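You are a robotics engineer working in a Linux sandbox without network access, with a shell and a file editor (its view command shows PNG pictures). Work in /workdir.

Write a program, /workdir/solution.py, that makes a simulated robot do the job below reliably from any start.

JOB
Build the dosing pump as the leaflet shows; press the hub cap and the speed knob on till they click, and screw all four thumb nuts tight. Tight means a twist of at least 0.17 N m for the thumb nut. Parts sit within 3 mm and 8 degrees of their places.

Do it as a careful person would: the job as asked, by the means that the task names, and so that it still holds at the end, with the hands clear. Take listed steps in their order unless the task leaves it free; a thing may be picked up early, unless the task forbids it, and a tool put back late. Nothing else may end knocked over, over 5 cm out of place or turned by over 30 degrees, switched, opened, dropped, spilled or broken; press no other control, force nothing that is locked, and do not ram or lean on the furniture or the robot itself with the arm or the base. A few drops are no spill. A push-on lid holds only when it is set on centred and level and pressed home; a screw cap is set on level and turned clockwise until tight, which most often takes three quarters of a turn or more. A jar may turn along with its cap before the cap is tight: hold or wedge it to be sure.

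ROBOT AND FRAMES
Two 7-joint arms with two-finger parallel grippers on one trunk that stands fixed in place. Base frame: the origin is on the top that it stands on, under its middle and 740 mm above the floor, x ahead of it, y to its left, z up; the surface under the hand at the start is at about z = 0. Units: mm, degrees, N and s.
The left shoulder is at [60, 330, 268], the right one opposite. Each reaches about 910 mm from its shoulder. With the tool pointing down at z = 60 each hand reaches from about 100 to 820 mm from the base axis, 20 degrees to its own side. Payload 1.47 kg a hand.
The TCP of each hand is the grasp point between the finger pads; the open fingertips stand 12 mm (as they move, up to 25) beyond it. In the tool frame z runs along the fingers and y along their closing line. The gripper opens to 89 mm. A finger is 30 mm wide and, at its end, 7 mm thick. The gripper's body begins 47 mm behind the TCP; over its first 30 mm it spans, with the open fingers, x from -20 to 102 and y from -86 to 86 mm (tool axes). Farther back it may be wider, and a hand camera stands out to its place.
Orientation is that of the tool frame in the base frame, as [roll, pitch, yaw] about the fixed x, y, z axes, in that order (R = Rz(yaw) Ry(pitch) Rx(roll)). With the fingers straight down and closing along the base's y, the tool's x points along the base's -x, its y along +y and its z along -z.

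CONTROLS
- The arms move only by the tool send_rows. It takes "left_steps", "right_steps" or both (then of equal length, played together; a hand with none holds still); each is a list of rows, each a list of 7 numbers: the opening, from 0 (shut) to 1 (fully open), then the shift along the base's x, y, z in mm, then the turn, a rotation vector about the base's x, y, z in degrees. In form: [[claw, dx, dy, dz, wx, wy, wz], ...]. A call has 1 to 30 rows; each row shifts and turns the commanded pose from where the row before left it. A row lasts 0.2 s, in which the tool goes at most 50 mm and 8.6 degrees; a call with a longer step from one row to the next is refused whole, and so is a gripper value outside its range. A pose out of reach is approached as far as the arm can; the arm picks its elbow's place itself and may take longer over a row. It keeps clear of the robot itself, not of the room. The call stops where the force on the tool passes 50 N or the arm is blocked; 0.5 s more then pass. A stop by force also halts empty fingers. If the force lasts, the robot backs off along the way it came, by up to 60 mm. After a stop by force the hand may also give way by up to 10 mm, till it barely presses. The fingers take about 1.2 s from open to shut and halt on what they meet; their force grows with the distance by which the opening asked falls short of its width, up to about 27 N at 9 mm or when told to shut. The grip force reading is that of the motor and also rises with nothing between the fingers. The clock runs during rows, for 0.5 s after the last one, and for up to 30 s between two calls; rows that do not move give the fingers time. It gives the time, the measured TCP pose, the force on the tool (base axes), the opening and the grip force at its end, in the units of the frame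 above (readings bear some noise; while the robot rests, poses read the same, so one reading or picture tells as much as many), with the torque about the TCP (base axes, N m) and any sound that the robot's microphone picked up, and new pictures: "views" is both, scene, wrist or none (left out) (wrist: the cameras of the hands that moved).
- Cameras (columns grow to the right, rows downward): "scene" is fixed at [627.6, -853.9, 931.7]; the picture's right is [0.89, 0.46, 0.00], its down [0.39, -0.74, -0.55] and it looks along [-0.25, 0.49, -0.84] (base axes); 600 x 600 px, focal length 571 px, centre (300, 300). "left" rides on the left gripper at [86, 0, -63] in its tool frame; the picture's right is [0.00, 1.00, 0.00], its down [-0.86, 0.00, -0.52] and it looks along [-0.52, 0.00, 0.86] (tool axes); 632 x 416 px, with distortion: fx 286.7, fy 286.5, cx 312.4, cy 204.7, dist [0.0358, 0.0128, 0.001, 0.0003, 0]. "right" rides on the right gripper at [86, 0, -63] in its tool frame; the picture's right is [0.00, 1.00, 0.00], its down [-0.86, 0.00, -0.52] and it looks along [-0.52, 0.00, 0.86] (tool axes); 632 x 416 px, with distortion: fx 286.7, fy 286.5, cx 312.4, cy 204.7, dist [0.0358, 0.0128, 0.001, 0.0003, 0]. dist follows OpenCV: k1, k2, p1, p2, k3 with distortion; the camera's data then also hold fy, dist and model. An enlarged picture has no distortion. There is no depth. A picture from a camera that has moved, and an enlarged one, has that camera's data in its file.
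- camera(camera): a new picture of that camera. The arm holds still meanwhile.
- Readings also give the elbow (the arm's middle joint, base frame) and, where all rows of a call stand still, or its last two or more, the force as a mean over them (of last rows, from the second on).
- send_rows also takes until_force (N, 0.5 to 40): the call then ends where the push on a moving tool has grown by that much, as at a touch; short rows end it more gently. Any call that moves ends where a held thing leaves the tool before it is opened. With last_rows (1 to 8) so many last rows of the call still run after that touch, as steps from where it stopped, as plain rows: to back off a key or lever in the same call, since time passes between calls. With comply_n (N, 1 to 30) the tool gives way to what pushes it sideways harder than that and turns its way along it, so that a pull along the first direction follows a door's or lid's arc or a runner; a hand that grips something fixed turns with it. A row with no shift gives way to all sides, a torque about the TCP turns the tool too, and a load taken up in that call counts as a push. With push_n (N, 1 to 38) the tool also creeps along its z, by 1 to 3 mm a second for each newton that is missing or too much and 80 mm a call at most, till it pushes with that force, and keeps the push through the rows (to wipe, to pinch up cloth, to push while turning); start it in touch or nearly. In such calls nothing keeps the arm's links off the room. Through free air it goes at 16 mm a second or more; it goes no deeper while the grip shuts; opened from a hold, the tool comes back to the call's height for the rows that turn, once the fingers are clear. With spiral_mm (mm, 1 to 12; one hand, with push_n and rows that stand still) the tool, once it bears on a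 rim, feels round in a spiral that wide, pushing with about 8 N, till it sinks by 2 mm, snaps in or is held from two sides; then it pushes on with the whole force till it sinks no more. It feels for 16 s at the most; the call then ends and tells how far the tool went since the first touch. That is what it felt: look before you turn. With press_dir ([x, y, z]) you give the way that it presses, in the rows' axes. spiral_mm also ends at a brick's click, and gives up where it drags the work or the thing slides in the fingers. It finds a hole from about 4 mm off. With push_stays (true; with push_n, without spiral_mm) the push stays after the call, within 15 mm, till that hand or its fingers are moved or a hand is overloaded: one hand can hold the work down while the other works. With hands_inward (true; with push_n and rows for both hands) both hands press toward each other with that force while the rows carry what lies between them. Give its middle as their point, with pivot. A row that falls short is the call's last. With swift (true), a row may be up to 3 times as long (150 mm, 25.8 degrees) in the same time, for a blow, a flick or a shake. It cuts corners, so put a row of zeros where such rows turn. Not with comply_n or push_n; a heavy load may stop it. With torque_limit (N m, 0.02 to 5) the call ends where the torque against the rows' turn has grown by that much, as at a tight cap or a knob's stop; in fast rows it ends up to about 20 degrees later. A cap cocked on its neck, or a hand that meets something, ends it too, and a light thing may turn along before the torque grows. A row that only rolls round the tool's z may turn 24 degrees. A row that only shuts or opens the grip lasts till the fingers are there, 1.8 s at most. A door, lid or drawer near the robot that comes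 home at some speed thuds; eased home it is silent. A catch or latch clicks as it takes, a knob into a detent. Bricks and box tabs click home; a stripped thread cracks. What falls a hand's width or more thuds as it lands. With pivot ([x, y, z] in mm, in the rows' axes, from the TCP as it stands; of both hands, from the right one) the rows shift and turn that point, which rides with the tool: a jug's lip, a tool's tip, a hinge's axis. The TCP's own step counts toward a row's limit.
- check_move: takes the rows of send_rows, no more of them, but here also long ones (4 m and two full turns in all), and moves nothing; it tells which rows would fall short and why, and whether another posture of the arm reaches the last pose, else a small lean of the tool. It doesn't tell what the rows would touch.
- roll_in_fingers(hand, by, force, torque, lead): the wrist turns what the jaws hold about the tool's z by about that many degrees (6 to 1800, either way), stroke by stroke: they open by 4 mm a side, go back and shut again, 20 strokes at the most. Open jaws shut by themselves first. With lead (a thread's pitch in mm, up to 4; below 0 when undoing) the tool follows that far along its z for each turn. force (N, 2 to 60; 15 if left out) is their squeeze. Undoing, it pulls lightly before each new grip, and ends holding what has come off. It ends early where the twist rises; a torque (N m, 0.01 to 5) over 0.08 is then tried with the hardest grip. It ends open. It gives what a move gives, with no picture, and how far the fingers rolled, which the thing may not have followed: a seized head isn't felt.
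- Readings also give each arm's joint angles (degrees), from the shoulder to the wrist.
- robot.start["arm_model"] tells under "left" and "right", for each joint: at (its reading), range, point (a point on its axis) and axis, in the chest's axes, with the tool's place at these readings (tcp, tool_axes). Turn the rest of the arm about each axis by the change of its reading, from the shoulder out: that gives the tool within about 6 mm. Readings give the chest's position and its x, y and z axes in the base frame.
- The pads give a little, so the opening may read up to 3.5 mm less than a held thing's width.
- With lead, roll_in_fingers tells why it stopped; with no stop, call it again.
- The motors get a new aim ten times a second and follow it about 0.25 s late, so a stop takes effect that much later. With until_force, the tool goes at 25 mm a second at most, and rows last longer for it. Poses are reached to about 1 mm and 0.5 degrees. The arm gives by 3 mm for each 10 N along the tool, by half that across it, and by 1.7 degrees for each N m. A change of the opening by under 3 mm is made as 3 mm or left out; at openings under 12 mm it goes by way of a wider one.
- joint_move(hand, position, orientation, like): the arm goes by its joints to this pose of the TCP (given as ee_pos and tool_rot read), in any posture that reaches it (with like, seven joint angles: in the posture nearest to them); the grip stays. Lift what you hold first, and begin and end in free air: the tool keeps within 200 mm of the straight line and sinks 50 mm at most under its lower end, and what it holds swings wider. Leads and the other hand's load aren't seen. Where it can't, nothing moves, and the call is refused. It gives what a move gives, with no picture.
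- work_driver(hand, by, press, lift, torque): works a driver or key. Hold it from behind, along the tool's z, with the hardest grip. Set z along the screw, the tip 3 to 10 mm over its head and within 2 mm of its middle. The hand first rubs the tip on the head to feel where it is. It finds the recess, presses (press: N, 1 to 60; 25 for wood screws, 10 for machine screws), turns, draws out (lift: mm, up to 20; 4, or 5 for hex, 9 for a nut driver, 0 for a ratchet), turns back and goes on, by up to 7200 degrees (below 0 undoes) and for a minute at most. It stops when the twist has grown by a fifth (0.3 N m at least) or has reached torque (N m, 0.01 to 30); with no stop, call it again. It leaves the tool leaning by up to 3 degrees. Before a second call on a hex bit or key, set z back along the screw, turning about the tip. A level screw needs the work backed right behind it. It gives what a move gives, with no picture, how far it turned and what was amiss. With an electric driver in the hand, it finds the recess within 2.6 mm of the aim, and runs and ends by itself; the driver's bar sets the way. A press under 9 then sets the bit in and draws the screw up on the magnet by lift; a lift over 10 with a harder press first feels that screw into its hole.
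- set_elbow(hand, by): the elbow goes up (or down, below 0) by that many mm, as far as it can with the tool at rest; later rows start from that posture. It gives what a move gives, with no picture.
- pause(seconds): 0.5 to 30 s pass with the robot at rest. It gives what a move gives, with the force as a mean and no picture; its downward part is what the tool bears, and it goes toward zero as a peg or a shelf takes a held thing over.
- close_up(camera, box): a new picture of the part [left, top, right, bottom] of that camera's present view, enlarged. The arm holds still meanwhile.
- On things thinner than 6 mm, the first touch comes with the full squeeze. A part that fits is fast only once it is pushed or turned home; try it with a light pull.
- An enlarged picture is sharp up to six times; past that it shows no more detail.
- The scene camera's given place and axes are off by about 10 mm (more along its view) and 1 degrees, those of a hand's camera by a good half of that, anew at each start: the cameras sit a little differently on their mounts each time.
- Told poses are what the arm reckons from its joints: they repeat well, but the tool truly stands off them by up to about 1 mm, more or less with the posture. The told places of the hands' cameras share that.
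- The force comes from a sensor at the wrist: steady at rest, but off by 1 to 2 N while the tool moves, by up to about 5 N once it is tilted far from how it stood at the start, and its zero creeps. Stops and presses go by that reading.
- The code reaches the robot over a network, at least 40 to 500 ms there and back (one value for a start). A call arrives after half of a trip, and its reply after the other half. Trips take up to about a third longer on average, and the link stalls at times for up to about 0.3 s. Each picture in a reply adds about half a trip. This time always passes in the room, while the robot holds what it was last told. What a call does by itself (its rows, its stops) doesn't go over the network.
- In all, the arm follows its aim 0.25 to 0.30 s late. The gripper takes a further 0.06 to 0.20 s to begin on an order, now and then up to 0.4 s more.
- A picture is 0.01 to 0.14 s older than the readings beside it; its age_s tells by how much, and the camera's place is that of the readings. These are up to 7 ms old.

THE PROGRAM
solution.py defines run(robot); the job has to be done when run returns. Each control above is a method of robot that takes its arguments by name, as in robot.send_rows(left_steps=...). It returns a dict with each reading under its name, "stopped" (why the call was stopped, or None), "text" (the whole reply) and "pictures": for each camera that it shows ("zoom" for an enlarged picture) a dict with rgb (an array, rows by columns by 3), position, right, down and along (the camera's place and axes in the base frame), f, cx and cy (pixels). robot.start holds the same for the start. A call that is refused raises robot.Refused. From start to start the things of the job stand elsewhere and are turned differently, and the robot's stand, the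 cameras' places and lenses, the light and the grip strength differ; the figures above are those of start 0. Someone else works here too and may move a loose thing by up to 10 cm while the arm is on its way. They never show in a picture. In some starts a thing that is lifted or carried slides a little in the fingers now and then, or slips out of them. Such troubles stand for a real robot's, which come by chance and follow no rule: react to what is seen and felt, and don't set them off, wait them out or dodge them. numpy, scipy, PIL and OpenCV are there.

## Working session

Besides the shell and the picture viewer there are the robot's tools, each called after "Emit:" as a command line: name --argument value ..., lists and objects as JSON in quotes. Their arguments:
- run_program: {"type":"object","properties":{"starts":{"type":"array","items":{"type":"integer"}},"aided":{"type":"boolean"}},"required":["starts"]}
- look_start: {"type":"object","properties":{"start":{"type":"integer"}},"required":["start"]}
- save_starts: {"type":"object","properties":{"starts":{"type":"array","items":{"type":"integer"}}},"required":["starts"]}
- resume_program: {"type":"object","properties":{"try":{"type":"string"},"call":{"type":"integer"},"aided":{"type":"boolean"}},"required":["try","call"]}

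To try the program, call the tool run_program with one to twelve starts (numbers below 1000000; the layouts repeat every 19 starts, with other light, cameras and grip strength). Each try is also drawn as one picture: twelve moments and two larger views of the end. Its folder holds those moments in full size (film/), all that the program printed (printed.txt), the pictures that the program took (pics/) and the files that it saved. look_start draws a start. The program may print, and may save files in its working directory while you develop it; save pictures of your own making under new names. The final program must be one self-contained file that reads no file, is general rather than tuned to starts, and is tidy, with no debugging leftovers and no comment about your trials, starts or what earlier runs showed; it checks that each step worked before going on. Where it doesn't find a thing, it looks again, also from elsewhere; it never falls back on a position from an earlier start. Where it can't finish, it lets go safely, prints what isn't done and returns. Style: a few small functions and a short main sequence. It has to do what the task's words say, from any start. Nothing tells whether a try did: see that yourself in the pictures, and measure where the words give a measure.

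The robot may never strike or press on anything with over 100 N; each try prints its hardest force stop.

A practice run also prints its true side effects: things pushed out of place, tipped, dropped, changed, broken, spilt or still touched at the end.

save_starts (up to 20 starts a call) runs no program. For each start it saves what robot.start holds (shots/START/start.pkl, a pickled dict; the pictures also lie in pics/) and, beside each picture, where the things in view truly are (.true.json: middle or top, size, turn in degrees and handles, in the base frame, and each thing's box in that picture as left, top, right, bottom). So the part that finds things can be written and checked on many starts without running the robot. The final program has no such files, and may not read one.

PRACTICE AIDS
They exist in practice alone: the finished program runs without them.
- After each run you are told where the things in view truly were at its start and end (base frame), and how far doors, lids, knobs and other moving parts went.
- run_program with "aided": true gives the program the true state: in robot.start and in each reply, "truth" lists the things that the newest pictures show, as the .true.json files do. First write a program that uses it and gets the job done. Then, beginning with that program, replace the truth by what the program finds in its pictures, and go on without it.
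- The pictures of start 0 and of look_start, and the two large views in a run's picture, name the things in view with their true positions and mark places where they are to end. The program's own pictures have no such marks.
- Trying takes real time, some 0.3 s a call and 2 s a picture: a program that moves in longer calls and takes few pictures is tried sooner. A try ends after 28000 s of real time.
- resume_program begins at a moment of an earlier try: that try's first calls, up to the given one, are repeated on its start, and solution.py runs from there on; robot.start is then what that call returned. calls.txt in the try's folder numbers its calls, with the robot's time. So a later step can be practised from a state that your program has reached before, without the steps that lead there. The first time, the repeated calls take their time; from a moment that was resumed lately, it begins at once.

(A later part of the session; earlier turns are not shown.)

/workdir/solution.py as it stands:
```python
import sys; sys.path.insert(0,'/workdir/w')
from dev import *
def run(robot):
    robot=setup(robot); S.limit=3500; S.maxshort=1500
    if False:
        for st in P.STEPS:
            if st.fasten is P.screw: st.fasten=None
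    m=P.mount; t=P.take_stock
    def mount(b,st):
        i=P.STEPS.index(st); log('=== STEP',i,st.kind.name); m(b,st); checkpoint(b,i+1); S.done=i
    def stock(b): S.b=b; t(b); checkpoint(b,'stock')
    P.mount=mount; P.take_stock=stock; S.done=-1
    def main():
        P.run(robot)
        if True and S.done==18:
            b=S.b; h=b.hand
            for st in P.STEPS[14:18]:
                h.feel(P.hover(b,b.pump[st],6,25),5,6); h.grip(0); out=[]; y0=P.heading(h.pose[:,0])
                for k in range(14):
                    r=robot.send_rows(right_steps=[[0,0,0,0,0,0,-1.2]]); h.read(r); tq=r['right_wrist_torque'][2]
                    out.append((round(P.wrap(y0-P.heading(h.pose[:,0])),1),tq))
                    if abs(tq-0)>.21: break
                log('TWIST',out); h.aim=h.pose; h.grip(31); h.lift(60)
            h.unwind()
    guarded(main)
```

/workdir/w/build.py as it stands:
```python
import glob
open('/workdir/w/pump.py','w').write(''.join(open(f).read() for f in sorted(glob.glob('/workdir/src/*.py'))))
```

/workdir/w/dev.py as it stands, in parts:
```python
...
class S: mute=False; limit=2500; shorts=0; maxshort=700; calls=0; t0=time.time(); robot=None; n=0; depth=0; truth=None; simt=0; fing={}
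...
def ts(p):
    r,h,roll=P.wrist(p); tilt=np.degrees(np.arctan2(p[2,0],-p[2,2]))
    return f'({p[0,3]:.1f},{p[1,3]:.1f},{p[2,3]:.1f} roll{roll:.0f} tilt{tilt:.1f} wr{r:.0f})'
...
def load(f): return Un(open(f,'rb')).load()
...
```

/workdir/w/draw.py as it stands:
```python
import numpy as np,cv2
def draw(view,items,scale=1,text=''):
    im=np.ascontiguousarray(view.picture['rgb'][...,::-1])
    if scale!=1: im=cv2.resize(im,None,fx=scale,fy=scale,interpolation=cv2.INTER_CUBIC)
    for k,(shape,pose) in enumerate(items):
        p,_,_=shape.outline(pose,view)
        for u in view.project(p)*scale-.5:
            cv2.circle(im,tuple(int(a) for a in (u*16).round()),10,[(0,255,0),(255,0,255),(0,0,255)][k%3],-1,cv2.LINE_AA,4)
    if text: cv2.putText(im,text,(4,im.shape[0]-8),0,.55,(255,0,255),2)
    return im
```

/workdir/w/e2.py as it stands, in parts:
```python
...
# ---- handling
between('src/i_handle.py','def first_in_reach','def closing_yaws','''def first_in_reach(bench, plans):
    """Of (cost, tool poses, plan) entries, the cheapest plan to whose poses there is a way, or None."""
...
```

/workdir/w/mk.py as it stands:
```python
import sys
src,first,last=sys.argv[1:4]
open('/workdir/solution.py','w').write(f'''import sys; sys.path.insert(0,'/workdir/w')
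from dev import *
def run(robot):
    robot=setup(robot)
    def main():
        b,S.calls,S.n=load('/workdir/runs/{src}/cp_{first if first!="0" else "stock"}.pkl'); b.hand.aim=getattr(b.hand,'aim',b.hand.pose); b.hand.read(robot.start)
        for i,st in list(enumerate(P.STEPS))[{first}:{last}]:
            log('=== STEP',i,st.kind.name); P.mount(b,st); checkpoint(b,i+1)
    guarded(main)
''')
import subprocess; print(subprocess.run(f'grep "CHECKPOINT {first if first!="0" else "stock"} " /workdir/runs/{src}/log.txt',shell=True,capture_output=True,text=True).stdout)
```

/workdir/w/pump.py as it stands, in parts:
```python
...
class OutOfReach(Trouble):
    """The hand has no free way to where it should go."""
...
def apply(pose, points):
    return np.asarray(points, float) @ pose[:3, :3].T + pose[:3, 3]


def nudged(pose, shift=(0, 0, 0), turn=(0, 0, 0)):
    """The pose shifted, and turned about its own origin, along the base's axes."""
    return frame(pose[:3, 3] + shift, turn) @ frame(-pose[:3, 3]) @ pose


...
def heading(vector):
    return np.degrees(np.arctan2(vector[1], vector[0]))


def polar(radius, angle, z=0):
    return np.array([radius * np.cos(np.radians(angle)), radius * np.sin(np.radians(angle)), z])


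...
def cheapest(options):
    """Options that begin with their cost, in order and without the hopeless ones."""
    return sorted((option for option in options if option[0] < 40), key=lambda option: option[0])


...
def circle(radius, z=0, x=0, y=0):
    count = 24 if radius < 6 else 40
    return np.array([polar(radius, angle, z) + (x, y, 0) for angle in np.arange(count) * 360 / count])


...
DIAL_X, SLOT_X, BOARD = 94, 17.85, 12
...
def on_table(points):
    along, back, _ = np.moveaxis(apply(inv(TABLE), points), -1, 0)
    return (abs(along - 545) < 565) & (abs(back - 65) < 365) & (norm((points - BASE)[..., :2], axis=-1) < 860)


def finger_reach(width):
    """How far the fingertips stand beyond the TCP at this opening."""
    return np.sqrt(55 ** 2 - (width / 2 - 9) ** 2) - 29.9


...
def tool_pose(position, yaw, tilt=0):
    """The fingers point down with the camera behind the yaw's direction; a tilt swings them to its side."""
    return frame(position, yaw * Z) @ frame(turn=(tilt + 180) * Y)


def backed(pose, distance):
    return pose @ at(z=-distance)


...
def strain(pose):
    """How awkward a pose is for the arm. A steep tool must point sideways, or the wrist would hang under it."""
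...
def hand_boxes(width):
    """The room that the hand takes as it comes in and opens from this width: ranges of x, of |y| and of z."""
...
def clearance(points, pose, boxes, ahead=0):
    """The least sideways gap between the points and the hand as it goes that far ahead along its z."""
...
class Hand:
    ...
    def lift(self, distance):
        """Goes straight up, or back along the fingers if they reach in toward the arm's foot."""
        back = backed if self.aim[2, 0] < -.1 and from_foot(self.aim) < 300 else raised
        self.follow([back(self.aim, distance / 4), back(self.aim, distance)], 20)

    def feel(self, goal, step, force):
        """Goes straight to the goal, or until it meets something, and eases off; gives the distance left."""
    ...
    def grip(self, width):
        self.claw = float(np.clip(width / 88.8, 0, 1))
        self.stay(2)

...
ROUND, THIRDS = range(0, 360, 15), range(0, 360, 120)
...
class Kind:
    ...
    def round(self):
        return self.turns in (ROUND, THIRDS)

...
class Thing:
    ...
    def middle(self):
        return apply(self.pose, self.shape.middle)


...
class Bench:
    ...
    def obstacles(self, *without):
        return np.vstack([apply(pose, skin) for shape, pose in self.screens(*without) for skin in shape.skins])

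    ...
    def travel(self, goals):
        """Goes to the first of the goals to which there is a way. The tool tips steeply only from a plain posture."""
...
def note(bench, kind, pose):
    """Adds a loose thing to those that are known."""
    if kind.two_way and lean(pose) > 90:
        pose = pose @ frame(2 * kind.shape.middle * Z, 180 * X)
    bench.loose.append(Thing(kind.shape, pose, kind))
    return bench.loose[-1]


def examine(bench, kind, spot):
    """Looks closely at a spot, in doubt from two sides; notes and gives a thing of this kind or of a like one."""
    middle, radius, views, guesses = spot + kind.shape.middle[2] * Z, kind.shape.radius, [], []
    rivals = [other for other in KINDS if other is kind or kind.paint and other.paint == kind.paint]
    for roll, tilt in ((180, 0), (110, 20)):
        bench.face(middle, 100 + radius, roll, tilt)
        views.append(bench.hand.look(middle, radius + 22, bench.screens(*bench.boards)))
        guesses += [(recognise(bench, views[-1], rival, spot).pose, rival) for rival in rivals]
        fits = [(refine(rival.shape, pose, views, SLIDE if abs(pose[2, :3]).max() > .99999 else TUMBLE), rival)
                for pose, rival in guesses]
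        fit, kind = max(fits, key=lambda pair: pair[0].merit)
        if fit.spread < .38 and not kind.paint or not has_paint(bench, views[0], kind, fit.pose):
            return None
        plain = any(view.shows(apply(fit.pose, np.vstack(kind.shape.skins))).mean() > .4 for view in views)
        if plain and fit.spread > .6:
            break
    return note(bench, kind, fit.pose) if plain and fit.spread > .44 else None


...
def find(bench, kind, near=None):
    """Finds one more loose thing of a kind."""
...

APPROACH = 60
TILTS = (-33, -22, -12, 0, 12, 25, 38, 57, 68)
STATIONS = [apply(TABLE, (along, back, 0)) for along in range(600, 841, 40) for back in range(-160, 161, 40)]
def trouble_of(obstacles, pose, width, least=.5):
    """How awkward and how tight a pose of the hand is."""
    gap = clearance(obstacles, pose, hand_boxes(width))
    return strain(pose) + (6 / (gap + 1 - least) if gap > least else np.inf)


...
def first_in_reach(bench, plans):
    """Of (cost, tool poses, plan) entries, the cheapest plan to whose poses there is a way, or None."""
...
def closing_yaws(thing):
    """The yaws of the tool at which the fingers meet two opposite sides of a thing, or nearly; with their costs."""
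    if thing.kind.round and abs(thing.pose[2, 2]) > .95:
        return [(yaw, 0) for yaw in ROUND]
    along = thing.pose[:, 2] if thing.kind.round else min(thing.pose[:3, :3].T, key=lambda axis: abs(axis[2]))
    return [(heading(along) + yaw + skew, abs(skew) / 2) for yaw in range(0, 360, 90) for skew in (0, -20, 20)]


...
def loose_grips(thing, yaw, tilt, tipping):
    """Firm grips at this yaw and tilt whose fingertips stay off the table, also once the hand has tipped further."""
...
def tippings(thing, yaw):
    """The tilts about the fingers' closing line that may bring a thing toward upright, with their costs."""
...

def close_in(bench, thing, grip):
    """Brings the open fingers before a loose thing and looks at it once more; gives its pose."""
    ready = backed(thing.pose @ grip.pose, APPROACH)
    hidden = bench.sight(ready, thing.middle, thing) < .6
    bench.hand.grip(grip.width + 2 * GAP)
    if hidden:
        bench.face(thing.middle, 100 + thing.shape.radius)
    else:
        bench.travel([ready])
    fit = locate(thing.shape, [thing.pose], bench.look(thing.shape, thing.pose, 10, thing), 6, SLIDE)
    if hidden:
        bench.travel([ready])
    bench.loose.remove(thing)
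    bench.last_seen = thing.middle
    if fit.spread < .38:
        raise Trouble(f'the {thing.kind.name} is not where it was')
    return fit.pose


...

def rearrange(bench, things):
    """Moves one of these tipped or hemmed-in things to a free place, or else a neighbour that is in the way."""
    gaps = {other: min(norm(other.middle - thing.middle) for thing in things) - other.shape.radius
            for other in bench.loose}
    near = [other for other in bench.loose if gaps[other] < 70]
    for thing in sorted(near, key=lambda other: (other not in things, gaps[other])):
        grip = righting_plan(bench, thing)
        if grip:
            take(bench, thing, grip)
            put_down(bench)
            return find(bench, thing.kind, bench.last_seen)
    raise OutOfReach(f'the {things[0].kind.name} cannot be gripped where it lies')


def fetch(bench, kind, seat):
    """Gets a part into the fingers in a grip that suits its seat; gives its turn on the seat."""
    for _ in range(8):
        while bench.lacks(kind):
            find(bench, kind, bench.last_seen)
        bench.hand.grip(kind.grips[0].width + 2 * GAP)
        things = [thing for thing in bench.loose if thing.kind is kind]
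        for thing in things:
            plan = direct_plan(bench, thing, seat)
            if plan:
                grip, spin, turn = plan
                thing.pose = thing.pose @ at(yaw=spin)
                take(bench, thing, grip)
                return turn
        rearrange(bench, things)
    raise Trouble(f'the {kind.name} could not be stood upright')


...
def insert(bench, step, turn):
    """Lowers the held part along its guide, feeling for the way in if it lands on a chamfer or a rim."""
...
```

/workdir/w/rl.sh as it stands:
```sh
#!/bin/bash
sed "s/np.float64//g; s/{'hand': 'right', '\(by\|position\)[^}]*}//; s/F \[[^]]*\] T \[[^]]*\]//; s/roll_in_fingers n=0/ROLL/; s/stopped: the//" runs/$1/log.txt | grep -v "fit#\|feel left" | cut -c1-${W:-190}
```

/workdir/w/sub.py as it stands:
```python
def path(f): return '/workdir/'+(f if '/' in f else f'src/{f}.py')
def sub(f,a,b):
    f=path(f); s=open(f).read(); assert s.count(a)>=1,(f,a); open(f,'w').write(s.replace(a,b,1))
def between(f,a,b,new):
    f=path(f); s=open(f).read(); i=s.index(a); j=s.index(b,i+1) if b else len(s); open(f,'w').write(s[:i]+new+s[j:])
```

```bash
cd /workdir && cat > /tmp/v.py <<'EOF'
import sys; sys.path.insert(0,'/workdir/w')
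from dev import *
import matplotlib; matplotlib.use('Agg')
EOF
python3 /tmp/v.py 2>&1 | tail -1; sed -n 1,100p src/c_models.py; ls runs/063_start305/pics | sed -n '1,400p' | grep right.png | tail -30 | tr '\n' ' '
```

```text
ModuleNotFoundError: No module named 'matplotlib'

# ---------------------------------------------------------------- the pump; a part's origin is at its foot

DECK, SHAFT_TOP, STUD_TOP, DIAL_TOP = 62, 112, 138, 76  # heights on the motor, whose origin is under the shaft
DIAL_X, SLOT_X, BOARD = 94, 17.85, 12
NUT_WIDTH, PITCH = 25, 1
TIGHT = .24  # N m, with a margin over the 0.17 that a thumb nut needs
STUDS = [(40, 40), (-40, 40), (-40, -40), (40, -40)]
TRAY_HOLES = [(-75, -15), (-25, -15), (25, -15)]
PIN_PLACES = [tuple(polar(21, angle)[:2]) for angle in (90, 210, 330)]


def stud(x=0, y=0):
    return lathe((3, 120), (3, STUD_TOP - 1), (2, STUD_TOP), x=x, y=y)


def disc(height, bore, through):
    top, foot = ([triangle(4.6, 7.05, z)] + [circle(bore, z, x, y) for x, y in PIN_PLACES] for z in (height, 0))
    return Shape([lathe((28.9, 0), (28.9, height))], top, foot if through else foot[:1])


def plate(height):
    return np.vstack([rounded_square(49.9, 6, z) for z in (0, height)])


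def stud_holes(z):
    return [circle(3.65, z, x, y) for x, y in STUDS]


def slot_rim(x):
    half = [(4.85, -50), (4.85, -46.1), (7.85, -46.1), (7.85, -39.6), (4.85, -39.6), (4.85, -31)]
    return np.array([(x + dx, y, 56) for dx, y in half + [(-dx, y) for dx, y in half[::-1]]])


def barb(*profile):
    return apply(frame((0, 0, 12.2), 90 * X), lathe(*profile))


TICKS = [apply(at(DIAL_X, 0, DECK, angle), rectangle((17.85, 22.15), (-.5, .5), 0)) for angle in range(-30, 211, 30)]
MARKS = [rectangle((x - 8.1, x + 8.1), (-58.6, -51.4), DECK) for x in (-18, 18)]
DIAL_SHAFT = lathe((3, DECK), (3, DIAL_TOP - 1), (2, DIAL_TOP), x=DIAL_X)
DRIVE_SHAFT = np.vstack([triangle(4, 6.7, DECK), triangle(4, 6.7, SHAFT_TOP - .4), triangle(3.65, 6.5, SHAFT_TOP)])
MOTOR = Shape([box((-63.5, 123.5), (-61, 61), (0, DECK)), DRIVE_SHAFT, DIAL_SHAFT]
              + [lathe((3, DECK), (3, STUD_TOP), x=x, y=y) for x, y in STUDS], TICKS + MARKS, spacing=2)
LANDMARKS = Shape([stud(x, y) for x, y in STUDS] + [DIAL_SHAFT], TICKS + MARKS)
DIAL = Shape([DIAL_SHAFT], TICKS)
SHAFT = Shape([DRIVE_SHAFT])
WASHER = Shape([lathe((14.45, 0), (15.05, .6), (15.05, 3.4), (14.45, 4))], [circle(7.75, 4)], [circle(7.75, 0)])
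DRIVE, KEEPER = disc(9, 4.45, False), disc(7, 4.75, True)
PIN = Shape([lathe((2.8, 0), (4, 1.2), (4, 34.8), (2.8, 36))])
ROLLER = Shape([lathe((8.4, 0), (9, .6), (9, 19.4), (8.4, 20))], [circle(5, 20)], [circle(5, 0)])
CAP = Shape([lathe((10.5, 0), (11, .5), (11, 12), (10, 13))], [], [circle(7.3, 0)])
HOUSING = Shape([plate(56)], [circle(33.5, 56), slot_rim(-SLOT_X), slot_rim(SLOT_X)] + stud_holes(56),
                [circle(33.5, 0)] + stud_holes(0), spacing=2)
FITTING = Shape([box((-8.8, 8.8), (-5.6, 5.6), (.3, 28.9)), box((-4, 4), (5.6, 11.7), (0, 29)),
                 box((-6.8, 6.8), (11.7, 16.4), (.3, 28.9)), barb((3.3, 5.6), (3.3, 10.8)),
                 barb((4.3, 10.8), (3.3, 15.7)), barb((4.3, 15.7), (2.9, 21.8))])
COVER = Shape([plate(5), lathe((11, 5), (11, 18.8), (9.7, 20))], stud_holes(5), spacing=2)
NUT = Shape([lathe((11.9, 4.8), (12.5, 5.5), (12.5, 15.25), (11.9, 16)), lathe((7.25, 0), (7.75, .5), (7.75, 4.8))],
            [circle(4, 16)], [circle(4, 0)])
KNOB = Shape([lathe((14, 0), (14, 16.5), (12.5, 18))], [], [circle(3.6, 0)])
TRAY = Shape([box((-115, 115), (-105, 105), (0, BOARD))], spacing=4)
STANDS = Shape([box((x - half, x + half), (37, 73), (BOARD, 20)) for x, half in ((-75, 18), (0, 18), (70, 5))]
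               + [lathe((5, BOARD - 1), (5, BOARD), x=x, y=y) for x, y in TRAY_HOLES], spacing=2)
MAT = Shape([box((-90, 90), (-120, 120), (0, BOARD))], spacing=4)
LEAFLET = Shape([np.vstack([rectangle((-212, 212), (0, 160), 0), rectangle((-212, 212), (150, 160), 260)])], spacing=8)


# ---------------------------------------------------------------- the robot and its room

BASE = np.array([60., -330., 0.])  # the right arm's foot
TABLE = at(yaw=-45)  # x runs along the table's front edge, y toward the wall
TRUNK = Shape([lathe((52, 0), (52, 95)), box((-120, 73), (-30, 30), (90, 112)), lathe((20, 100), (14, 700))], spacing=6)
ARM_FOOT = Shape([lathe((65, 0), (65, 12)), lathe((48, 12), (48, 170)), box((-100, 0), (-30, 30), (0, 80))], spacing=6)
WALL = Shape([box((0, 1100), (520, 540), (0, 700))], spacing=20)


def on_table(points):
    along, back, _ = np.moveaxis(apply(inv(TABLE), points), -1, 0)
    return (abs(along - 545) < 565) & (abs(back - 65) < 365) & (norm((points - BASE)[..., :2], axis=-1) < 860)


def finger_reach(width):
    """How far the fingertips stand beyond the TCP at this opening."""
    return np.sqrt(55 ** 2 - (width / 2 - 9) ** 2) - 29.9


@lru_cache
def fingers(width):
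    """The fingers and their links in the tool's frame, a little oversize."""
    tip, inner = finger_reach(width) + 1.5, width / 2 - .7
    one = [np.vstack([rectangle((-half, half), (inner, inner + thick), tip - back) for back, thick in sections])
           for half, sections in ((17, ((0, 9), (46, 20))), (20, ((38, 40), (90, 60))))]
    return Shape(one + [solid * (1, -1, 1) for solid in one], spacing=8)

000_right.png 006_right.png 009_right.png 013_right.png 016_right.png 021_right.png 024_right.png 028_right.png 405_right.png 408_right.png 537_right.png 540_right.png 543_right.png 546_right.png 549_right.png 553_right.png 556_right.png 642_right.png 645_right.png 648_right.png 651_right.png 654_right.png 657_right.png 660_right.png 
```

```bash
cd /workdir && cat > /tmp/v.py <<'EOF'
import sys; sys.path.insert(0,'/workdir/w')
from dev import *
S.robot=None
b,_,_=load('/workdir/runs/063_start305/cp_7.pkl')
t=[x for x in b.loose if x.kind is P.YELLOW_ROLLER][0]
print(t.middle, t.pose[:3,2])
ob=b.obstacles(t); near=ob[P.norm((ob-t.middle)[:,:2],axis=1)<400]
img=np.full((800,800,3),255,np.uint8)
for p in near[np.argsort(near[:,2])]:
    if p[2]<200: cv2.circle(img,(int(400+(p[0]-t.middle[0])*3),int(400-(p[1]-t.middle[1])*3)),1,(int(255-p[2]*1.2),100,int(p[2]*1.2)),-1)
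for p in P.apply(t.pose,t.shape.points): cv2.circle(img,(int(400+(p[0]-t.middle[0])*3),int(400-(p[1]-t.middle[1])*3)),1,(0,200,200),-1)
cv2.imwrite('/tmp/m.png',img)
for yaw,sc in P.closing_yaws(t):
    out=[]
    for tipping,tc in P.tippings(t,yaw):
      for tilt in P.TILTS:
        if not -34<tilt+tipping<69: continue
        gs=list(P.loose_grips(t,yaw,tilt,tipping))
        if not gs: continue
        g=max((P.clearance(near,t.pose@g.pose,P.hand_boxes(g.width)),P.strain(t.pose@g.pose),g.width) for g in gs)
        out.append(f'{tipping:.0f}/{tilt}:{g[0]:.1f},{g[1]:.0f}')
    print(round(yaw),sc,' '.join(out))
EOF
python3 /tmp/v.py
```

```text
[ 293.52 -193.31    9.  ] [0.51 0.86 0.  ]
59 0.0 0/-33:-13.5,inf 0/-22:-12.3,5 0/-12:-6.2,2 0/0:-4.1,3 0/12:-4.0,3 0/25:-1.9,4 0/38:-0.7,4 0/57:-28.1,4 0/68:-28.8,4 -90/57:-28.1,4 -90/68:-28.9,4
39 10.0 0/-33:-13.6,inf 0/-22:-13.5,inf 0/-12:-13.0,6 0/0:-9.2,5 0/12:-5.2,6 0/25:-4.9,6 0/38:-4.3,6 0/57:-28.9,6 0/68:-27.6,6
79 10.0 0/-33:-16.0,1 0/-22:-12.0,0 0/-12:-11.4,1 0/0:-4.6,1 0/12:-3.6,2 0/25:-3.5,2 0/38:-3.5,3 0/57:-11.0,3 0/68:-28.4,3
149 0.0 0/-33:-13.0,0 0/-22:-13.0,0 0/-12:-10.2,0 0/0:-2.9,0 0/12:-2.9,0 0/25:-2.9,0 0/38:-2.9,0 0/57:-28.2,inf 0/68:-28.3,inf
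129 10.0 0/-33:-12.0,0 0/-22:-12.0,0 0/-12:-9.4,0 0/0:-2.9,0 0/12:-1.8,0 0/25:-0.9,0 0/38:-0.3,1 0/57:-0.3,1 0/68:-24.5,1
169 10.0 0/-33:-12.5,0 0/-22:-12.7,0 0/-12:-12.2,0 0/0:-4.8,0 0/12:-4.8,0 0/25:-4.8,4 0/38:-4.8,4 0/57:-4.8,inf 0/68:-7.4,inf
239 0.0 0/-33:-1.7,0 0/-22:-2.3,0 0/-12:-4.0,0 0/0:-4.1,0 0/12:-6.2,0 0/25:-13.3,inf 0/38:-13.4,inf 0/57:-21.1,inf 0/68:-21.1,inf 90/-33:-4.1,0 90/-22:-4.1,0
219 10.0 0/-33:-4.3,0 0/-22:-5.0,0 0/-12:-5.2,0 0/0:-9.2,0 0/12:-13.0,1 0/25:-13.3,inf 0/38:-13.4,inf 0/57:-28.7,inf 0/68:-28.3,inf
259 10.0 0/-33:-3.5,0 0/-22:-3.5,0 0/-12:-3.6,0 0/0:-4.6,0 0/12:-4.3,0 0/25:-6.7,0 0/38:-23.5,0 0/57:-27.1,inf 0/68:-27.2,inf
329 0.0 0/-33:-2.9,0 0/-22:-2.9,0 0/-12:-2.9,0 0/0:-2.9,1 0/12:-6.9,1 0/25:-13.0,1 0/38:-13.6,2 0/57:-25.8,2 0/68:-27.5,2
309 10.0 0/-33:-1.9,0 0/-22:-2.4,0 0/-12:-1.8,0 0/0:-2.9,0 0/12:-3.6,0 0/25:-8.4,1 0/38:-13.7,1 0/57:-26.2,1 0/68:-27.5,2
349 10.0 0/-33:-4.8,4 0/-22:-4.8,4 0/-12:-4.8,1 0/0:-4.8,1 0/12:-12.2,2 0/25:-12.3,3 0/38:-12.4,3 0/57:-26.0,3 0/68:-26.8,4
```

View /tmp/m.png

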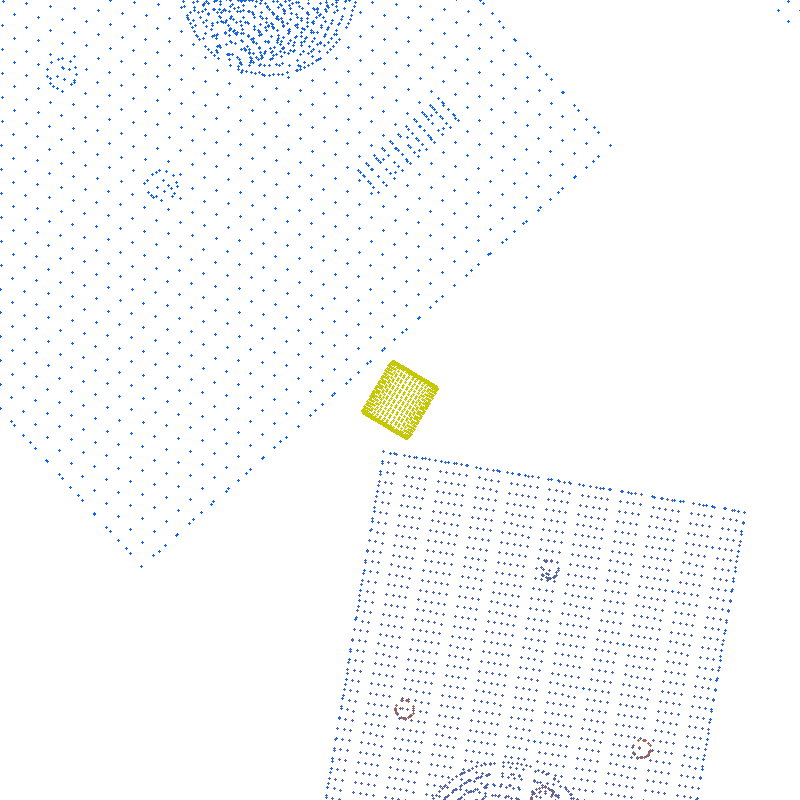

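```bash
cd /workdir && python3 - <<'EOF'
import sys; sys.path.insert(0,'w')
from sub import *
sub('h_find','''    return note(bench, kind, fit.pose) if plain and fit.spread > .44 else None
''','''    middle = apply(fit.pose, kind.shape.middle)
    known = any(thing.kind is kind and norm(thing.middle - middle) < 8 for thing in bench.loose)
    return note(bench, kind, fit.pose) if plain and not known and fit.spread > .44 else None
''')
sub('i_handle','APPROACH = 60\n','APPROACH, SHOVE = 60, 45\n')
sub('i_handle','def close_in(','''def ways_out(obstacles, thing):
    """The directions in which a thing can slide to where it has more room, with the room that it gains."""
    foot, top = thing.shape.foot(thing.pose), apply(thing.pose, thing.shape.corners)[:, 2].max()
    around = (obstacles - thing.middle)[(obstacles[:, 2] > foot + 2) & (obstacles[:, 2] < top + 80)]
    for way in ROUND if foot < BOARD + 2 else ():
        first, *rooms = (norm((around - polar(far, way))[:, :2], axis=1).min() for far in range(0, SHOVE + 1, 5))
        if min(rooms) > first - 1 and rooms[-1] > first + 5 and on_table(thing.middle + polar(2 * SHOVE, way)):
            yield way, rooms[-1] - first


def shoving_plan(bench, thing):
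    """The first and last pose of a push with the shut fingertips that slides a thing into the open. Or None."""
    obstacles, points, plans = bench.obstacles(thing), apply(thing.pose, thing.shape.points), []
    obstacles, (foot, top) = obstacles[norm((obstacles - thing.middle)[:, :2], axis=1) < 400], np.sort(points[:, 2])[[0, -1]]
    for (way, gain), turn, tilt in itertools.product(ways_out(obstacles, thing), range(0, 360, 90), (-22, 0, 22)):
        behind = np.ptp(points @ polar(1, way)) / 2 + (14 if turn % 180 else 19)
        for z in np.arange(foot + 2, min(top - 2, foot + 16), 3):
            first = backed(tool_pose(np.append((thing.middle - polar(behind, way))[:2], z), way + turn, tilt), finger_reach(0))
            poses = [nudged(first, polar(far, way)) for far in np.linspace(0, SHOVE + 4, 5)]
            if clearance(points, first, hand_boxes(0)) > .5:
                cost = max(trouble_of(obstacles, pose, 0) for pose in poses) + (z - foot) / 4 + abs(tilt) / 10 - gain / 5
                plans.append((cost, poses[::4], poses[::4]))
    return first_in_reach(bench, plans)


def close_in(''')
sub('i_handle','def rearrange(','''def shove(bench, thing, first, last):
    """Slides a loose thing aside with a light push."""
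    hand = bench.hand
    hand.grip(0)
    bench.travel([backed(first, APPROACH)])
    bench.loose.remove(thing)
    bench.last_seen = thing.middle + (last - first)[:3, 3]
    if hand.feel(first, 5, 6) < 2.5:
        hand.feel(last, 3, 5)
    hand.lift(APPROACH)


def rearrange(''')
sub('i_handle','''    raise OutOfReach(f'the {things[0].kind.name} cannot be gripped''','''    for thing in things:
        push = shoving_plan(bench, thing)
        if push:
            shove(bench, thing, *push)
            return find(bench, thing.kind, bench.last_seen)
    raise OutOfReach(f'the {things[0].kind.name} cannot be gripped''')
EOF
python3 w/build.py; grep -n "def cheapest" -A5 w/pump.py; grep -n "def foot" -A4 w/pump.py; grep -n "def polar" -A3 w/pump.py; grep -n "def nudged" -A6 w/pump.py
cat > /tmp/v.py <<'EOF'
import sys; sys.path.insert(0,'/workdir/w')
from dev import *
S.robot=None
b,_,_=load('/workdir/runs/063_start305/cp_7.pkl')
t=[x for x in b.loose if x.kind is P.YELLOW_ROLLER][0]
print(list(P.ways_out(b.obstacles(t),t)))
def fir(bench,plans):
    for c,poses,plan in P.cheapest(plans)[:8]: print(round(c,1),ts(poses[0]),ts(poses[1]),'yaw',round(P.heading(poses[0][:,1])-90))
P.first_in_reach=fir
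t0=time.time(); P.shoving_plan(b,t); print(time.time()-t0)
EOF
python3 /tmp/v.py
```

```text
84:def cheapest(options):
85-    """Options that begin with their cost, in order and without the hopeless ones."""
86-    return sorted((option for option in options if option[0] < 40), key=lambda option: option[0])
87-
88-
89-# ---------------------------------------------------------------- shapes
186:    def foot(self, pose):
187-        return apply(pose, self.corners)[:, 2].min()
188-
189-    def rested(self, attitude, place):
190-        """The pose with this attitude in which the shape's middle stands over the place, its foot on it."""
68:def polar(radius, angle, z=0):
69-    return np.array([radius * np.cos(np.radians(angle)), radius * np.sin(np.radians(angle)), z])
70-
71-
51:def nudged(pose, shift=(0, 0, 0), turn=(0, 0, 0)):
52-    """The pose shifted, and turned about its own origin, along the base's axes."""
53-    return frame(pose[:3, 3] + shift, turn) @ frame(-pose[:3, 3]) @ pose
54-
55-
56-def turn_between(start, end):
57-    return Rotation.from_matrix(end[:3, :3] @ start[:3, :3].T).as_rotvec(degrees=True)
[(0, np.float64(9.20421082496929)), (15, np.float64(20.421965074580537)), (30, np.float64(9.461036143548323))]
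3.8 (267.0,-193.3,38.4 roll237 tilt-0.0 wr248) (316.0,-193.3,38.4 roll242 tilt-0.0 wr290) yaw -90
1.1653556823730469
```

```bash
cd /workdir && python3 - <<'EOF'
import sys; sys.path.insert(0,'w')
from sub import *
between('i_handle','def shoving_plan(','def close_in(','''def pushes(thing, way):
    """Poses from which the shut fingertips can push a thing in this direction, with their costs."""
    points, foot = apply(thing.pose, thing.shape.points), thing.shape.foot(thing.pose)
    for turn, tilt, height in itertools.product(range(0, 360, 30), (-22, 0, 25), (2, 8, 14)):
        behind = np.ptp(points @ polar(1, way)) / 2 + abs(polar(1, turn)) @ (15, 11, 0) + 3
        tips = np.append((thing.middle - polar(behind, way))[:2], foot + height)
        pose = backed(tool_pose(tips, way + turn, tilt), finger_reach(0))
        if tips[2] < points[:, 2].max() - 2 and clearance(points, pose, hand_boxes(0)) > .5:
            yield height / 4 + abs(tilt) / 10 + 2 * bool(turn % 90), pose


def shoving_plan(bench, thing):
    """The first and the last pose of a push that slides a thing into the open. Or None."""
    obstacles, plans = bench.obstacles(thing), []
    obstacles = obstacles[norm((obstacles - thing.middle)[:, :2], axis=1) < 400]
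    for way, gain in ways_out(obstacles, thing):
        for cost, first in pushes(thing, way):
            poses = [nudged(first, polar(far, way)) for far in np.linspace(0, SHOVE + 4, 5)]
            cost += max(trouble_of(obstacles, pose, 0) for pose in poses) - gain / 5
            plans.append((cost, poses[::4], poses[::4]))
    return first_in_reach(bench, plans)


''')
EOF
python3 w/build.py; awk 'length>120' w/pump.py; python3 /tmp/v.py; grep "CHECKPOINT" runs/063_start305/log.txt | tail -2
```

```text
[(0, np.float64(9.20421082496929)), (15, np.float64(20.421965074580537)), (30, np.float64(9.461036143548323))]
3.8 (267.0,-193.3,38.4 roll237 tilt-0.0 wr248) (316.0,-193.3,38.4 roll242 tilt-0.0 wr290) yaw -90
2.555171489715576
[ 392   748s 1388r] CHECKPOINT 6 call 392
[ 467   873s 1541r] CHECKPOINT 7 call 467
```

```bash
cd /workdir && python3 - <<'EOF'
import sys; sys.path.insert(0,'w')
from sub import *
between('i_handle','def pushes(','def shoving_plan(','''def pushes(thing, way):
    """Poses from which the shut fingertips can push a thing in this direction, with their costs."""
    points, foot = apply(thing.pose, thing.shape.points), thing.shape.foot(thing.pose)
    for turn, tilt, height, aside in itertools.product(range(0, 360, 90), (-22, 0, 25), (2, 8, 14), (-6, 0, 6)):
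        behind = np.ptp(points @ polar(1, way)) / 2 + (14 if turn % 180 else 18)
        tips = np.append((thing.middle - polar(behind, way) + polar(aside, way + 90))[:2], foot + height)
        pose = backed(tool_pose(tips, way + turn, tilt), finger_reach(0))
        if tips[2] < points[:, 2].max() - 2 and clearance(points, pose, hand_boxes(0)) > .5:
            yield height / 4 + abs(tilt) / 10 + abs(aside) / (6 if turn % 180 else 2), pose


''')
EOF
python3 w/build.py; awk 'length>120' w/pump.py; python3 /tmp/v.py; python3 w/mk.py 063_start305 7 8
```

```text
[(0, np.float64(9.20421082496929)), (15, np.float64(20.421965074580537)), (30, np.float64(9.461036143548323))]
1.3 (265.9,-194.5,38.4 roll252 tilt-0.0 wr246) (313.2,-181.8,38.4 roll255 tilt-0.0 wr293) yaw -75
3.3 (267.0,-187.3,38.4 roll235 tilt-0.0 wr251) (316.0,-187.3,38.4 roll241 tilt-0.0 wr293) yaw -90
3.8 (267.0,-193.3,38.4 roll237 tilt-0.0 wr248) (316.0,-193.3,38.4 roll242 tilt-0.0 wr290) yaw -90
4.3 (267.3,-201.5,38.4 roll268 tilt-0.0 wr244) (309.7,-177.0,38.4 roll269 tilt-0.0 wr293) yaw -60
4.6 (265.9,-194.5,38.4 roll72 tilt-0.0 wr246) (313.2,-181.8,38.4 roll75 tilt-0.0 wr293) yaw -255
4.7 (267.0,-187.3,38.4 roll55 tilt-0.0 wr251) (316.0,-187.3,38.4 roll61 tilt-0.0 wr293) yaw 90
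2.179102897644043
[ 467   873s 1541r] CHECKPOINT 7 call 467
```

Emit:
resume_program --try "063_start305" --call 467

```text
start 305: the program ran to its end; ended at 1165 s after 147 calls; force stops 0; side effects: none; picture: runs/064_start305/film.png
truly, at the start (base frame, mm): pump motor middle [333.0, -313.0, 69.0], turned 81.0 degrees; thrust washer middle [297.0, -108.0, 22.0], turned -48.0 degrees; roller pin middle [148.0, -47.0, 22.0], turned -48.0 degrees; roller middle [367.0, -73.0, 9.0], turned 132.0 degrees; roller pin middle [181.0, -85.0, 22.0], turned -48.0 degrees; roller middle [91.0, 16.0, 10.0], turned -9.0 degrees; roller pin middle [215.0, -122.0, 22.0], turned -48.0 degrees; roller middle [444.0, -175.0, 10.0], turned 81.0 degrees; keeper disc middle [250.0, -56.0, 24.0], turned -48.0 degrees; track housing middle [454.0, -440.0, 28.0], turned 133.0 degrees; inlet fitting middle [596.0, -342.0, 15.0], turned 126.0 degrees; outlet fitting middle [633.0, -583.0, 27.0], turned 164.0 degrees; pump cover middle [635.0, -458.0, 30.0], turned -45.0 degrees; hub cap middle [79.0, -163.0, 7.0], turned 176.0 degrees; speed knob middle [103.0, -209.0, 9.0], turned -165.0 degrees; thumb nut middle [753.0, -446.0, 8.0], turned -43.0 degrees
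truly, at the end (base frame, mm): pump motor middle [333.0, -313.0, 69.0], turned 81.0 degrees; drive disc middle [328.0, -343.0, 70.0], turned -159.0 degrees; roller pin middle [308.0, -340.0, 87.0], turned -101.0 degrees; roller middle [336.0, -363.0, 85.0], turned 108.0 degrees; roller pin middle [336.0, -363.0, 87.0], turned 3.0 degrees; roller middle [308.0, -340.0, 85.0], turned -17.0 degrees; roller pin middle [341.0, -327.0, 87.0], turned -72.0 degrees; roller middle [341.0, -327.0, 85.0], turned -61.0 degrees; track housing middle [454.0, -440.0, 28.0], turned 133.0 degrees; inlet fitting middle [596.0, -342.0, 15.0], turned 126.0 degrees; outlet fitting middle [633.0, -583.0, 27.0], turned 164.0 degrees; pump cover middle [635.0, -458.0, 30.0], turned -45.0 degrees; hub cap middle [79.0, -163.0, 7.0], turned 176.0 degrees; speed knob middle [103.0, -209.0, 9.0], turned -165.0 degrees; thumb nut middle [753.0, -446.0, 8.0], turned -43.0 degrees; thumb nut middle [478.0, -566.0, 8.0], turned -62.0 degrees
Trying again, since the roller is not where it was.
```

```bash
cd /workdir; d=$(ls runs | tail -1); W=200 w/rl.sh $d
```

```text
[ 467     0s    0r] === STEP 7 roller
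[ 468   875s    1r]   send_rows n=2 {} [ 336.4 -362.5  165.9] w 23.7  
[ 468   875s    1r] direct roller (288.4,-201.9,9.0 y149.4 l90.0) None
[ 468   875s    9r] righting roller (288.4,-201.9,9.0 y149.4 l90.0) None
[ 474   895s   18r]   travel -> (265.6,-194.7,98.4 roll251 tilt-0.2 wr247) [ 30. -34.   4. 170.   3.  44. -74.]
[ 475   898s   20r]   send_rows n=12 {'until_force': 6} [ 265.7 -194.5   37.6] w 0.0  
[ 476   900s   21r]   send_rows n=17 {'until_force': 5} [ 277.5 -191.6   37.7] w 0.0  stopped in row 6 TOUCH
[ 479   906s   24r]   travel -> (340.8,-180.4,122.7 roll180 tilt-0.2 wr319) [ 12. -21.  17. 156.   8.  45.  -6.]
[ 480   906s   35r] examine roller [ 340.85 -180.63    0.  ] -> None
[ 483   920s   41r]   set_elbow n=0  [ 259.  -177.8  225.1] w 0.0  J [ 41. -62.   8. 166.  -8.  62.  51.] OOR: row 1
[ 483   920s   41r]   travel -> (259.0,-177.8,225.1 roll120 tilt20.0 wr182) [ 41. -62.   8. 166.  -8.  62.  51.]
[ 487   925s   45r]   set_elbow n=0  [ 297.6 -250.9  225.6] w 0.0  J [ 11. -62.  -5. 166.  12.  63. -54.] OOR: row 1
[ 487   925s   45r]   travel -> (297.6,-250.9,225.6 roll240 tilt20.0 wr183) [ 11. -62.  -5. 166.  12.  63. -54.]
[ 490   931s   52r]   travel -> (297.6,-192.4,123.4 roll180 tilt-0.2 wr276) [  8. -33.  24. 163.  17.  49. -13.]
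[ 491   931s   59r] noted roller (292.5,-200.9,9.0 y149.5 l90.0)
[ 491   931s   59r] examine roller [ 298. -193.    0.] -> ('roller', array([ 297.58, -192.26,    9.  ]), '(292.5,-200.9,9.0 y149.5 l90.0)')
[ 492   940s   63r] direct roller (292.5,-200.9,9.0 y149.5 l90.0) None
[ 492   940s   71r] righting roller (292.5,-200.9,9.0 y149.5 l90.0) None
[ 497   956s   80r]   travel -> (270.0,-193.5,97.8 roll252 tilt0.0 wr251) [ 25. -33.  10. 170.   8.  44. -78.]
[ 498   959s   82r]   send_rows n=12 {'until_force': 6} [ 269.8 -193.6   38.7] w 0.0  
[ 499   962s   83r]   send_rows n=17 {'until_force': 5} [ 292.5 -187.9   39.1] w 0.0  stopped in row 10 TOUCH
[ 502   967s   87r]   travel -> (344.8,-179.4,123.0 roll180 tilt0.0 wr322) [  6. -21.  22. 155.  11.  45.  -8.]
[ 503   967s   98r] examine roller [ 344.91 -179.58    0.  ] -> None
[ 506   982s  104r]   set_elbow n=0  [ 263.  -176.6  226. ] w 0.0  J [ 42. -61.   7. 166. -10.  62.  52.] OOR: row 1
[ 506   982s  104r]   travel -> (263.0,-176.6,226.0 roll120 tilt20.1 wr187) [ 42. -61.   7. 166. -10.  62.  52.]
[ 510   988s  108r]   set_elbow n=0  [ 300.8 -249.1  225.5] w 0.0  J [ 16. -61.  -9. 166.   8.  62. -51.] OOR: row 1
[ 510   988s  108r]   travel -> (300.8,-249.1,225.5 roll240 tilt20.1 wr187) [ 16. -61.  -9. 166.   8.  62. -51.]
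[ 513   993s  113r]   travel -> (311.9,-189.7,123.0 roll180 tilt-0.2 wr289) [ 12. -28.  18. 161.  12.  47.  -9.]
[ 514   993s  121r] noted roller (307.5,-196.5,9.0 y150.0 l90.0)
[ 514   993s  121r] examine roller [ 312. -189.    0.] -> ('roller', array([ 312.54, -187.88,    9.  ]), '(307.5,-196.5,9.0 y150.0 l90.0)')
[ 515  1002s  124r] direct roller (307.5,-196.5,9.0 y150.0 l90.0) None
[ 516  1002s  134r] righting roller (307.5,-196.5,9.0 y150.0 l90.0) ('pick', '(316.9,-180.4,30.4 roll202 tilt-22.0 wr399)', 'w', (18.0), 'tipping', 0, 'cost', (4.5))
[ 519  1013s  136r]   travel -> (329.2,-160.6,86.3 roll201 tilt-22.0 wr421) [ 13.   1.  24. 140. -10.  60. -16.]
[ 522  1018s  138r]   send_rows n=12 {'until_force': 6} [ 317.3 -180.8   30.7] w 24.0  
[ 524  1021s  141r] taken w 18.0 hold [-9.57  0.   27.27] nominal [-9.27  0.   26.82]
[ 529  1032s  148r]   travel -> (430.7,-656.6,90.2 roll180 tilt-21.8 wr605) [-31.  31. -12.  96.   6.  75.  -4.]
[ 530  1032s  149r] hold [-9.33 -0.85 27.26] axis [ 53.07   0.45 -21.6 ] w 18.0
[ 532  1036s  152r]   send_rows n=12 {'until_force': 3} [ 430.7 -656.9   30.6] w 18.0  stopped in row 12 TOUCH
[ 536  1042s  154r]   travel -> (424.7,-650.6,122.9 roll180 tilt0.1 wr485) [-28.  11. -13. 122.   3.  47.  -3.]
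[ 537  1042s  161r] noted roller (417.0,-643.6,9.0 y48.5 l90.0)
[ 537  1042s  161r] examine roller [ 424.54 -650.49    0.  ] -> ('roller', array([ 424.51, -650.2 ,    9.  ]), '(417.0,-643.6,9.0 y48.5 l90.0)')
[ 538  1049s  164r] direct roller (417.0,-643.6,9.0 y48.5 l90.0) None
[ 539  1049s  167r] righting roller (417.0,-643.6,9.0 y48.5 l90.0) ('pick', '(435.8,-660.2,30.4 roll180 tilt-22.0 wr613)', 'w', (18.0), 'tipping', 90, 'cost', (7.0))
[ 542  1054s  168r]   travel -> (453.0,-675.4,86.7 roll180 tilt-22.1 wr636) [-32.  38. -12.  87.   7.  78.  -4.]
[ 545  1059s  171r]   send_rows n=12 {'until_force': 6} [ 435.8 -660.8   30.5] w 24.0  
[ 547  1062s  174r] taken w 18.0 hold [-15.53  -0.    29.46] nominal [-15.27  -0.    29.24]
[ 551  1068s  178r]   travel -> (356.3,-627.2,341.1 roll180 tilt-0.3 wr421) [-28. -12. -15. 110.  -3.  81.   2.]
[ 554  1071s  181r]   joint_move n=0  [ 385.1 -655.6  340.3] w 18.0  J [-44.  -4.  -1. 103.  -0.  81.   0.] 
[ 556  1077s  185r]   travel -> (403.0,-651.5,84.9 roll263 tilt67.7 wr345) [ -87.   18.   22.  141.   98.   55. -158.]
[ 557  1077s  186r] hold [-14.72  -0.33  30.29] axis [ 53.03   0.87 -21.68] w 18.0
[ 559  1082s  189r]   send_rows n=12 {'until_force': 3} [ 402.3 -651.8   26. ] w 18.0  stopped in row 12 TOUCH
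[ 564  1092s  194r]   set_elbow n=0  [ 424.6 -650.   122.9] w 24.0  J [-70.  12.  29. 122.  -8.  48.   6.] OOR: row 1
[ 564  1092s  194r]   travel -> (424.6,-650.0,122.9 roll180 tilt-0.4 wr487) [-70.  12.  29. 122.  -8.  48.   6.]
[ 565  1092s  198r] noted roller (424.4,-649.7,0.0 y0.1 l0.0)
[ 565  1092s  198r] examine roller [ 424.67 -650.31    0.  ] -> ('roller', array([ 424.4 , -649.71,   10.  ]), '(424.4,-649.7,0.0 y0.1 l0.0)')
[ 568  1097s  200r] direct roller (424.4,-649.7,0.0 y0.1 l0.0) ('pick', '(424.4,-649.7,31.1 roll176 tilt-0.0 wr485)', 'turn', 150)
[ 572  1101s  202r]   set_elbow n=0  [ 424.6 -649.1   91.3] w 24.0  J [-68.  15.  27. 124. -11.  42.  12.] OOR: row 1
[ 572  1101s  202r]   travel -> (424.6,-649.1,91.3 roll176 tilt0.3 wr483) [-68.  15.  27. 124. -11.  42.  12.]
Trying again, since the roller is not where it was.
[ 578  1109s  206r]   set_elbow n=0  [ 419.9 -645.4  339.8] w 24.0  J [-67.   0.  26.  98.   0.  82.   0.] OOR: row 1
[ 579  1110s  207r]   joint_move n=0  [ 405.8 -633.7  340.2] w 24.0  J [-41.  -4.  -0. 103.  -0.  81.   0.] 
[ 581  1113s  208r]   travel -> (424.1,-649.0,122.6 roll180 tilt-0.2 wr485) [-40.  11.  -2. 122.   1.  47.  -1.]
[ 582  1113s  214r] examine roller [ 424.4  -649.71    0.  ] -> None
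[ 584  1121s  217r]   travel -> (397.7,-571.4,225.1 roll134 tilt20.2 wr335) [-38. -21.   8. 144. -15.  42.  50.]
[ 588  1126s  219r]   set_elbow n=0  [ 344.3 -633.2  225.4] w 24.0  J [-23. -23. -27. 143.   3.  42. -41.] OOR: row 1
[ 588  1126s  219r]   travel -> (344.3,-633.2,225.4 roll226 tilt19.9 wr338) [-23. -23. -27. 143.   3.  42. -41.]
[ 591  1130s  223r]   travel -> (326.3,-653.0,123.3 roll180 tilt-0.2 wr420) [-30.  -1. -20. 136.  -0.  44.   0.]
[ 592  1130s  227r] noted roller (325.7,-652.8,0.0 y0.1 l0.0)
[ 592  1130s  227r] examine roller [ 326. -653.    0.] -> ('roller', array([ 325.66, -652.8 ,   10.  ]), '(325.7,-652.8,0.0 y0.1 l0.0)')
[ 595  1135s  229r] direct roller (325.7,-652.8,0.0 y0.1 l0.0) ('pick', '(325.7,-652.8,31.1 roll186 tilt-0.0 wr418)', 'turn', 150)
[ 598  1138s  230r]   travel -> (325.6,-652.8,90.6 roll186 tilt-0.1 wr419) [-30.   3. -20. 138.   2.  38.  -7.]
[ 601  1143s  233r]   send_rows n=13 {'until_force': 6} [ 325.9 -652.4   31.5] w 24.0  
[ 603  1146s  235r] taken w 17.7 hold [ 0.14  0.   31.7 ] nominal [ 0.   0.  31.1]
[ 605  1152s  239r]   travel -> (341.0,-327.0,181.2 roll231 tilt0.2 wr281) [  1. -36.  -1. 156.  -0.  59. -51.]
[ 608  1152s  241r] hold [ 0.38  0.57 31.05] axis [  0.12  -0.06 -57.3 ] w 17.7
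[ 608  1152s  241r] aim (341.0,-326.9,105.9 roll231 tilt0.1 wr281)
[ 610  1157s  244r]   send_rows n=8 {'until_force': 6} [ 340.6 -327.2  132.5] w 17.7  
[ 611  1162s  248r]   send_rows n=15 {'until_force': 6} [ 341.4 -327.5  106.3] w 17.7  stopped in row 15 TOUCH
[ 614  1164s  251r] CHECKPOINT 8 call 614
[ 614  1164s  251r] END
```

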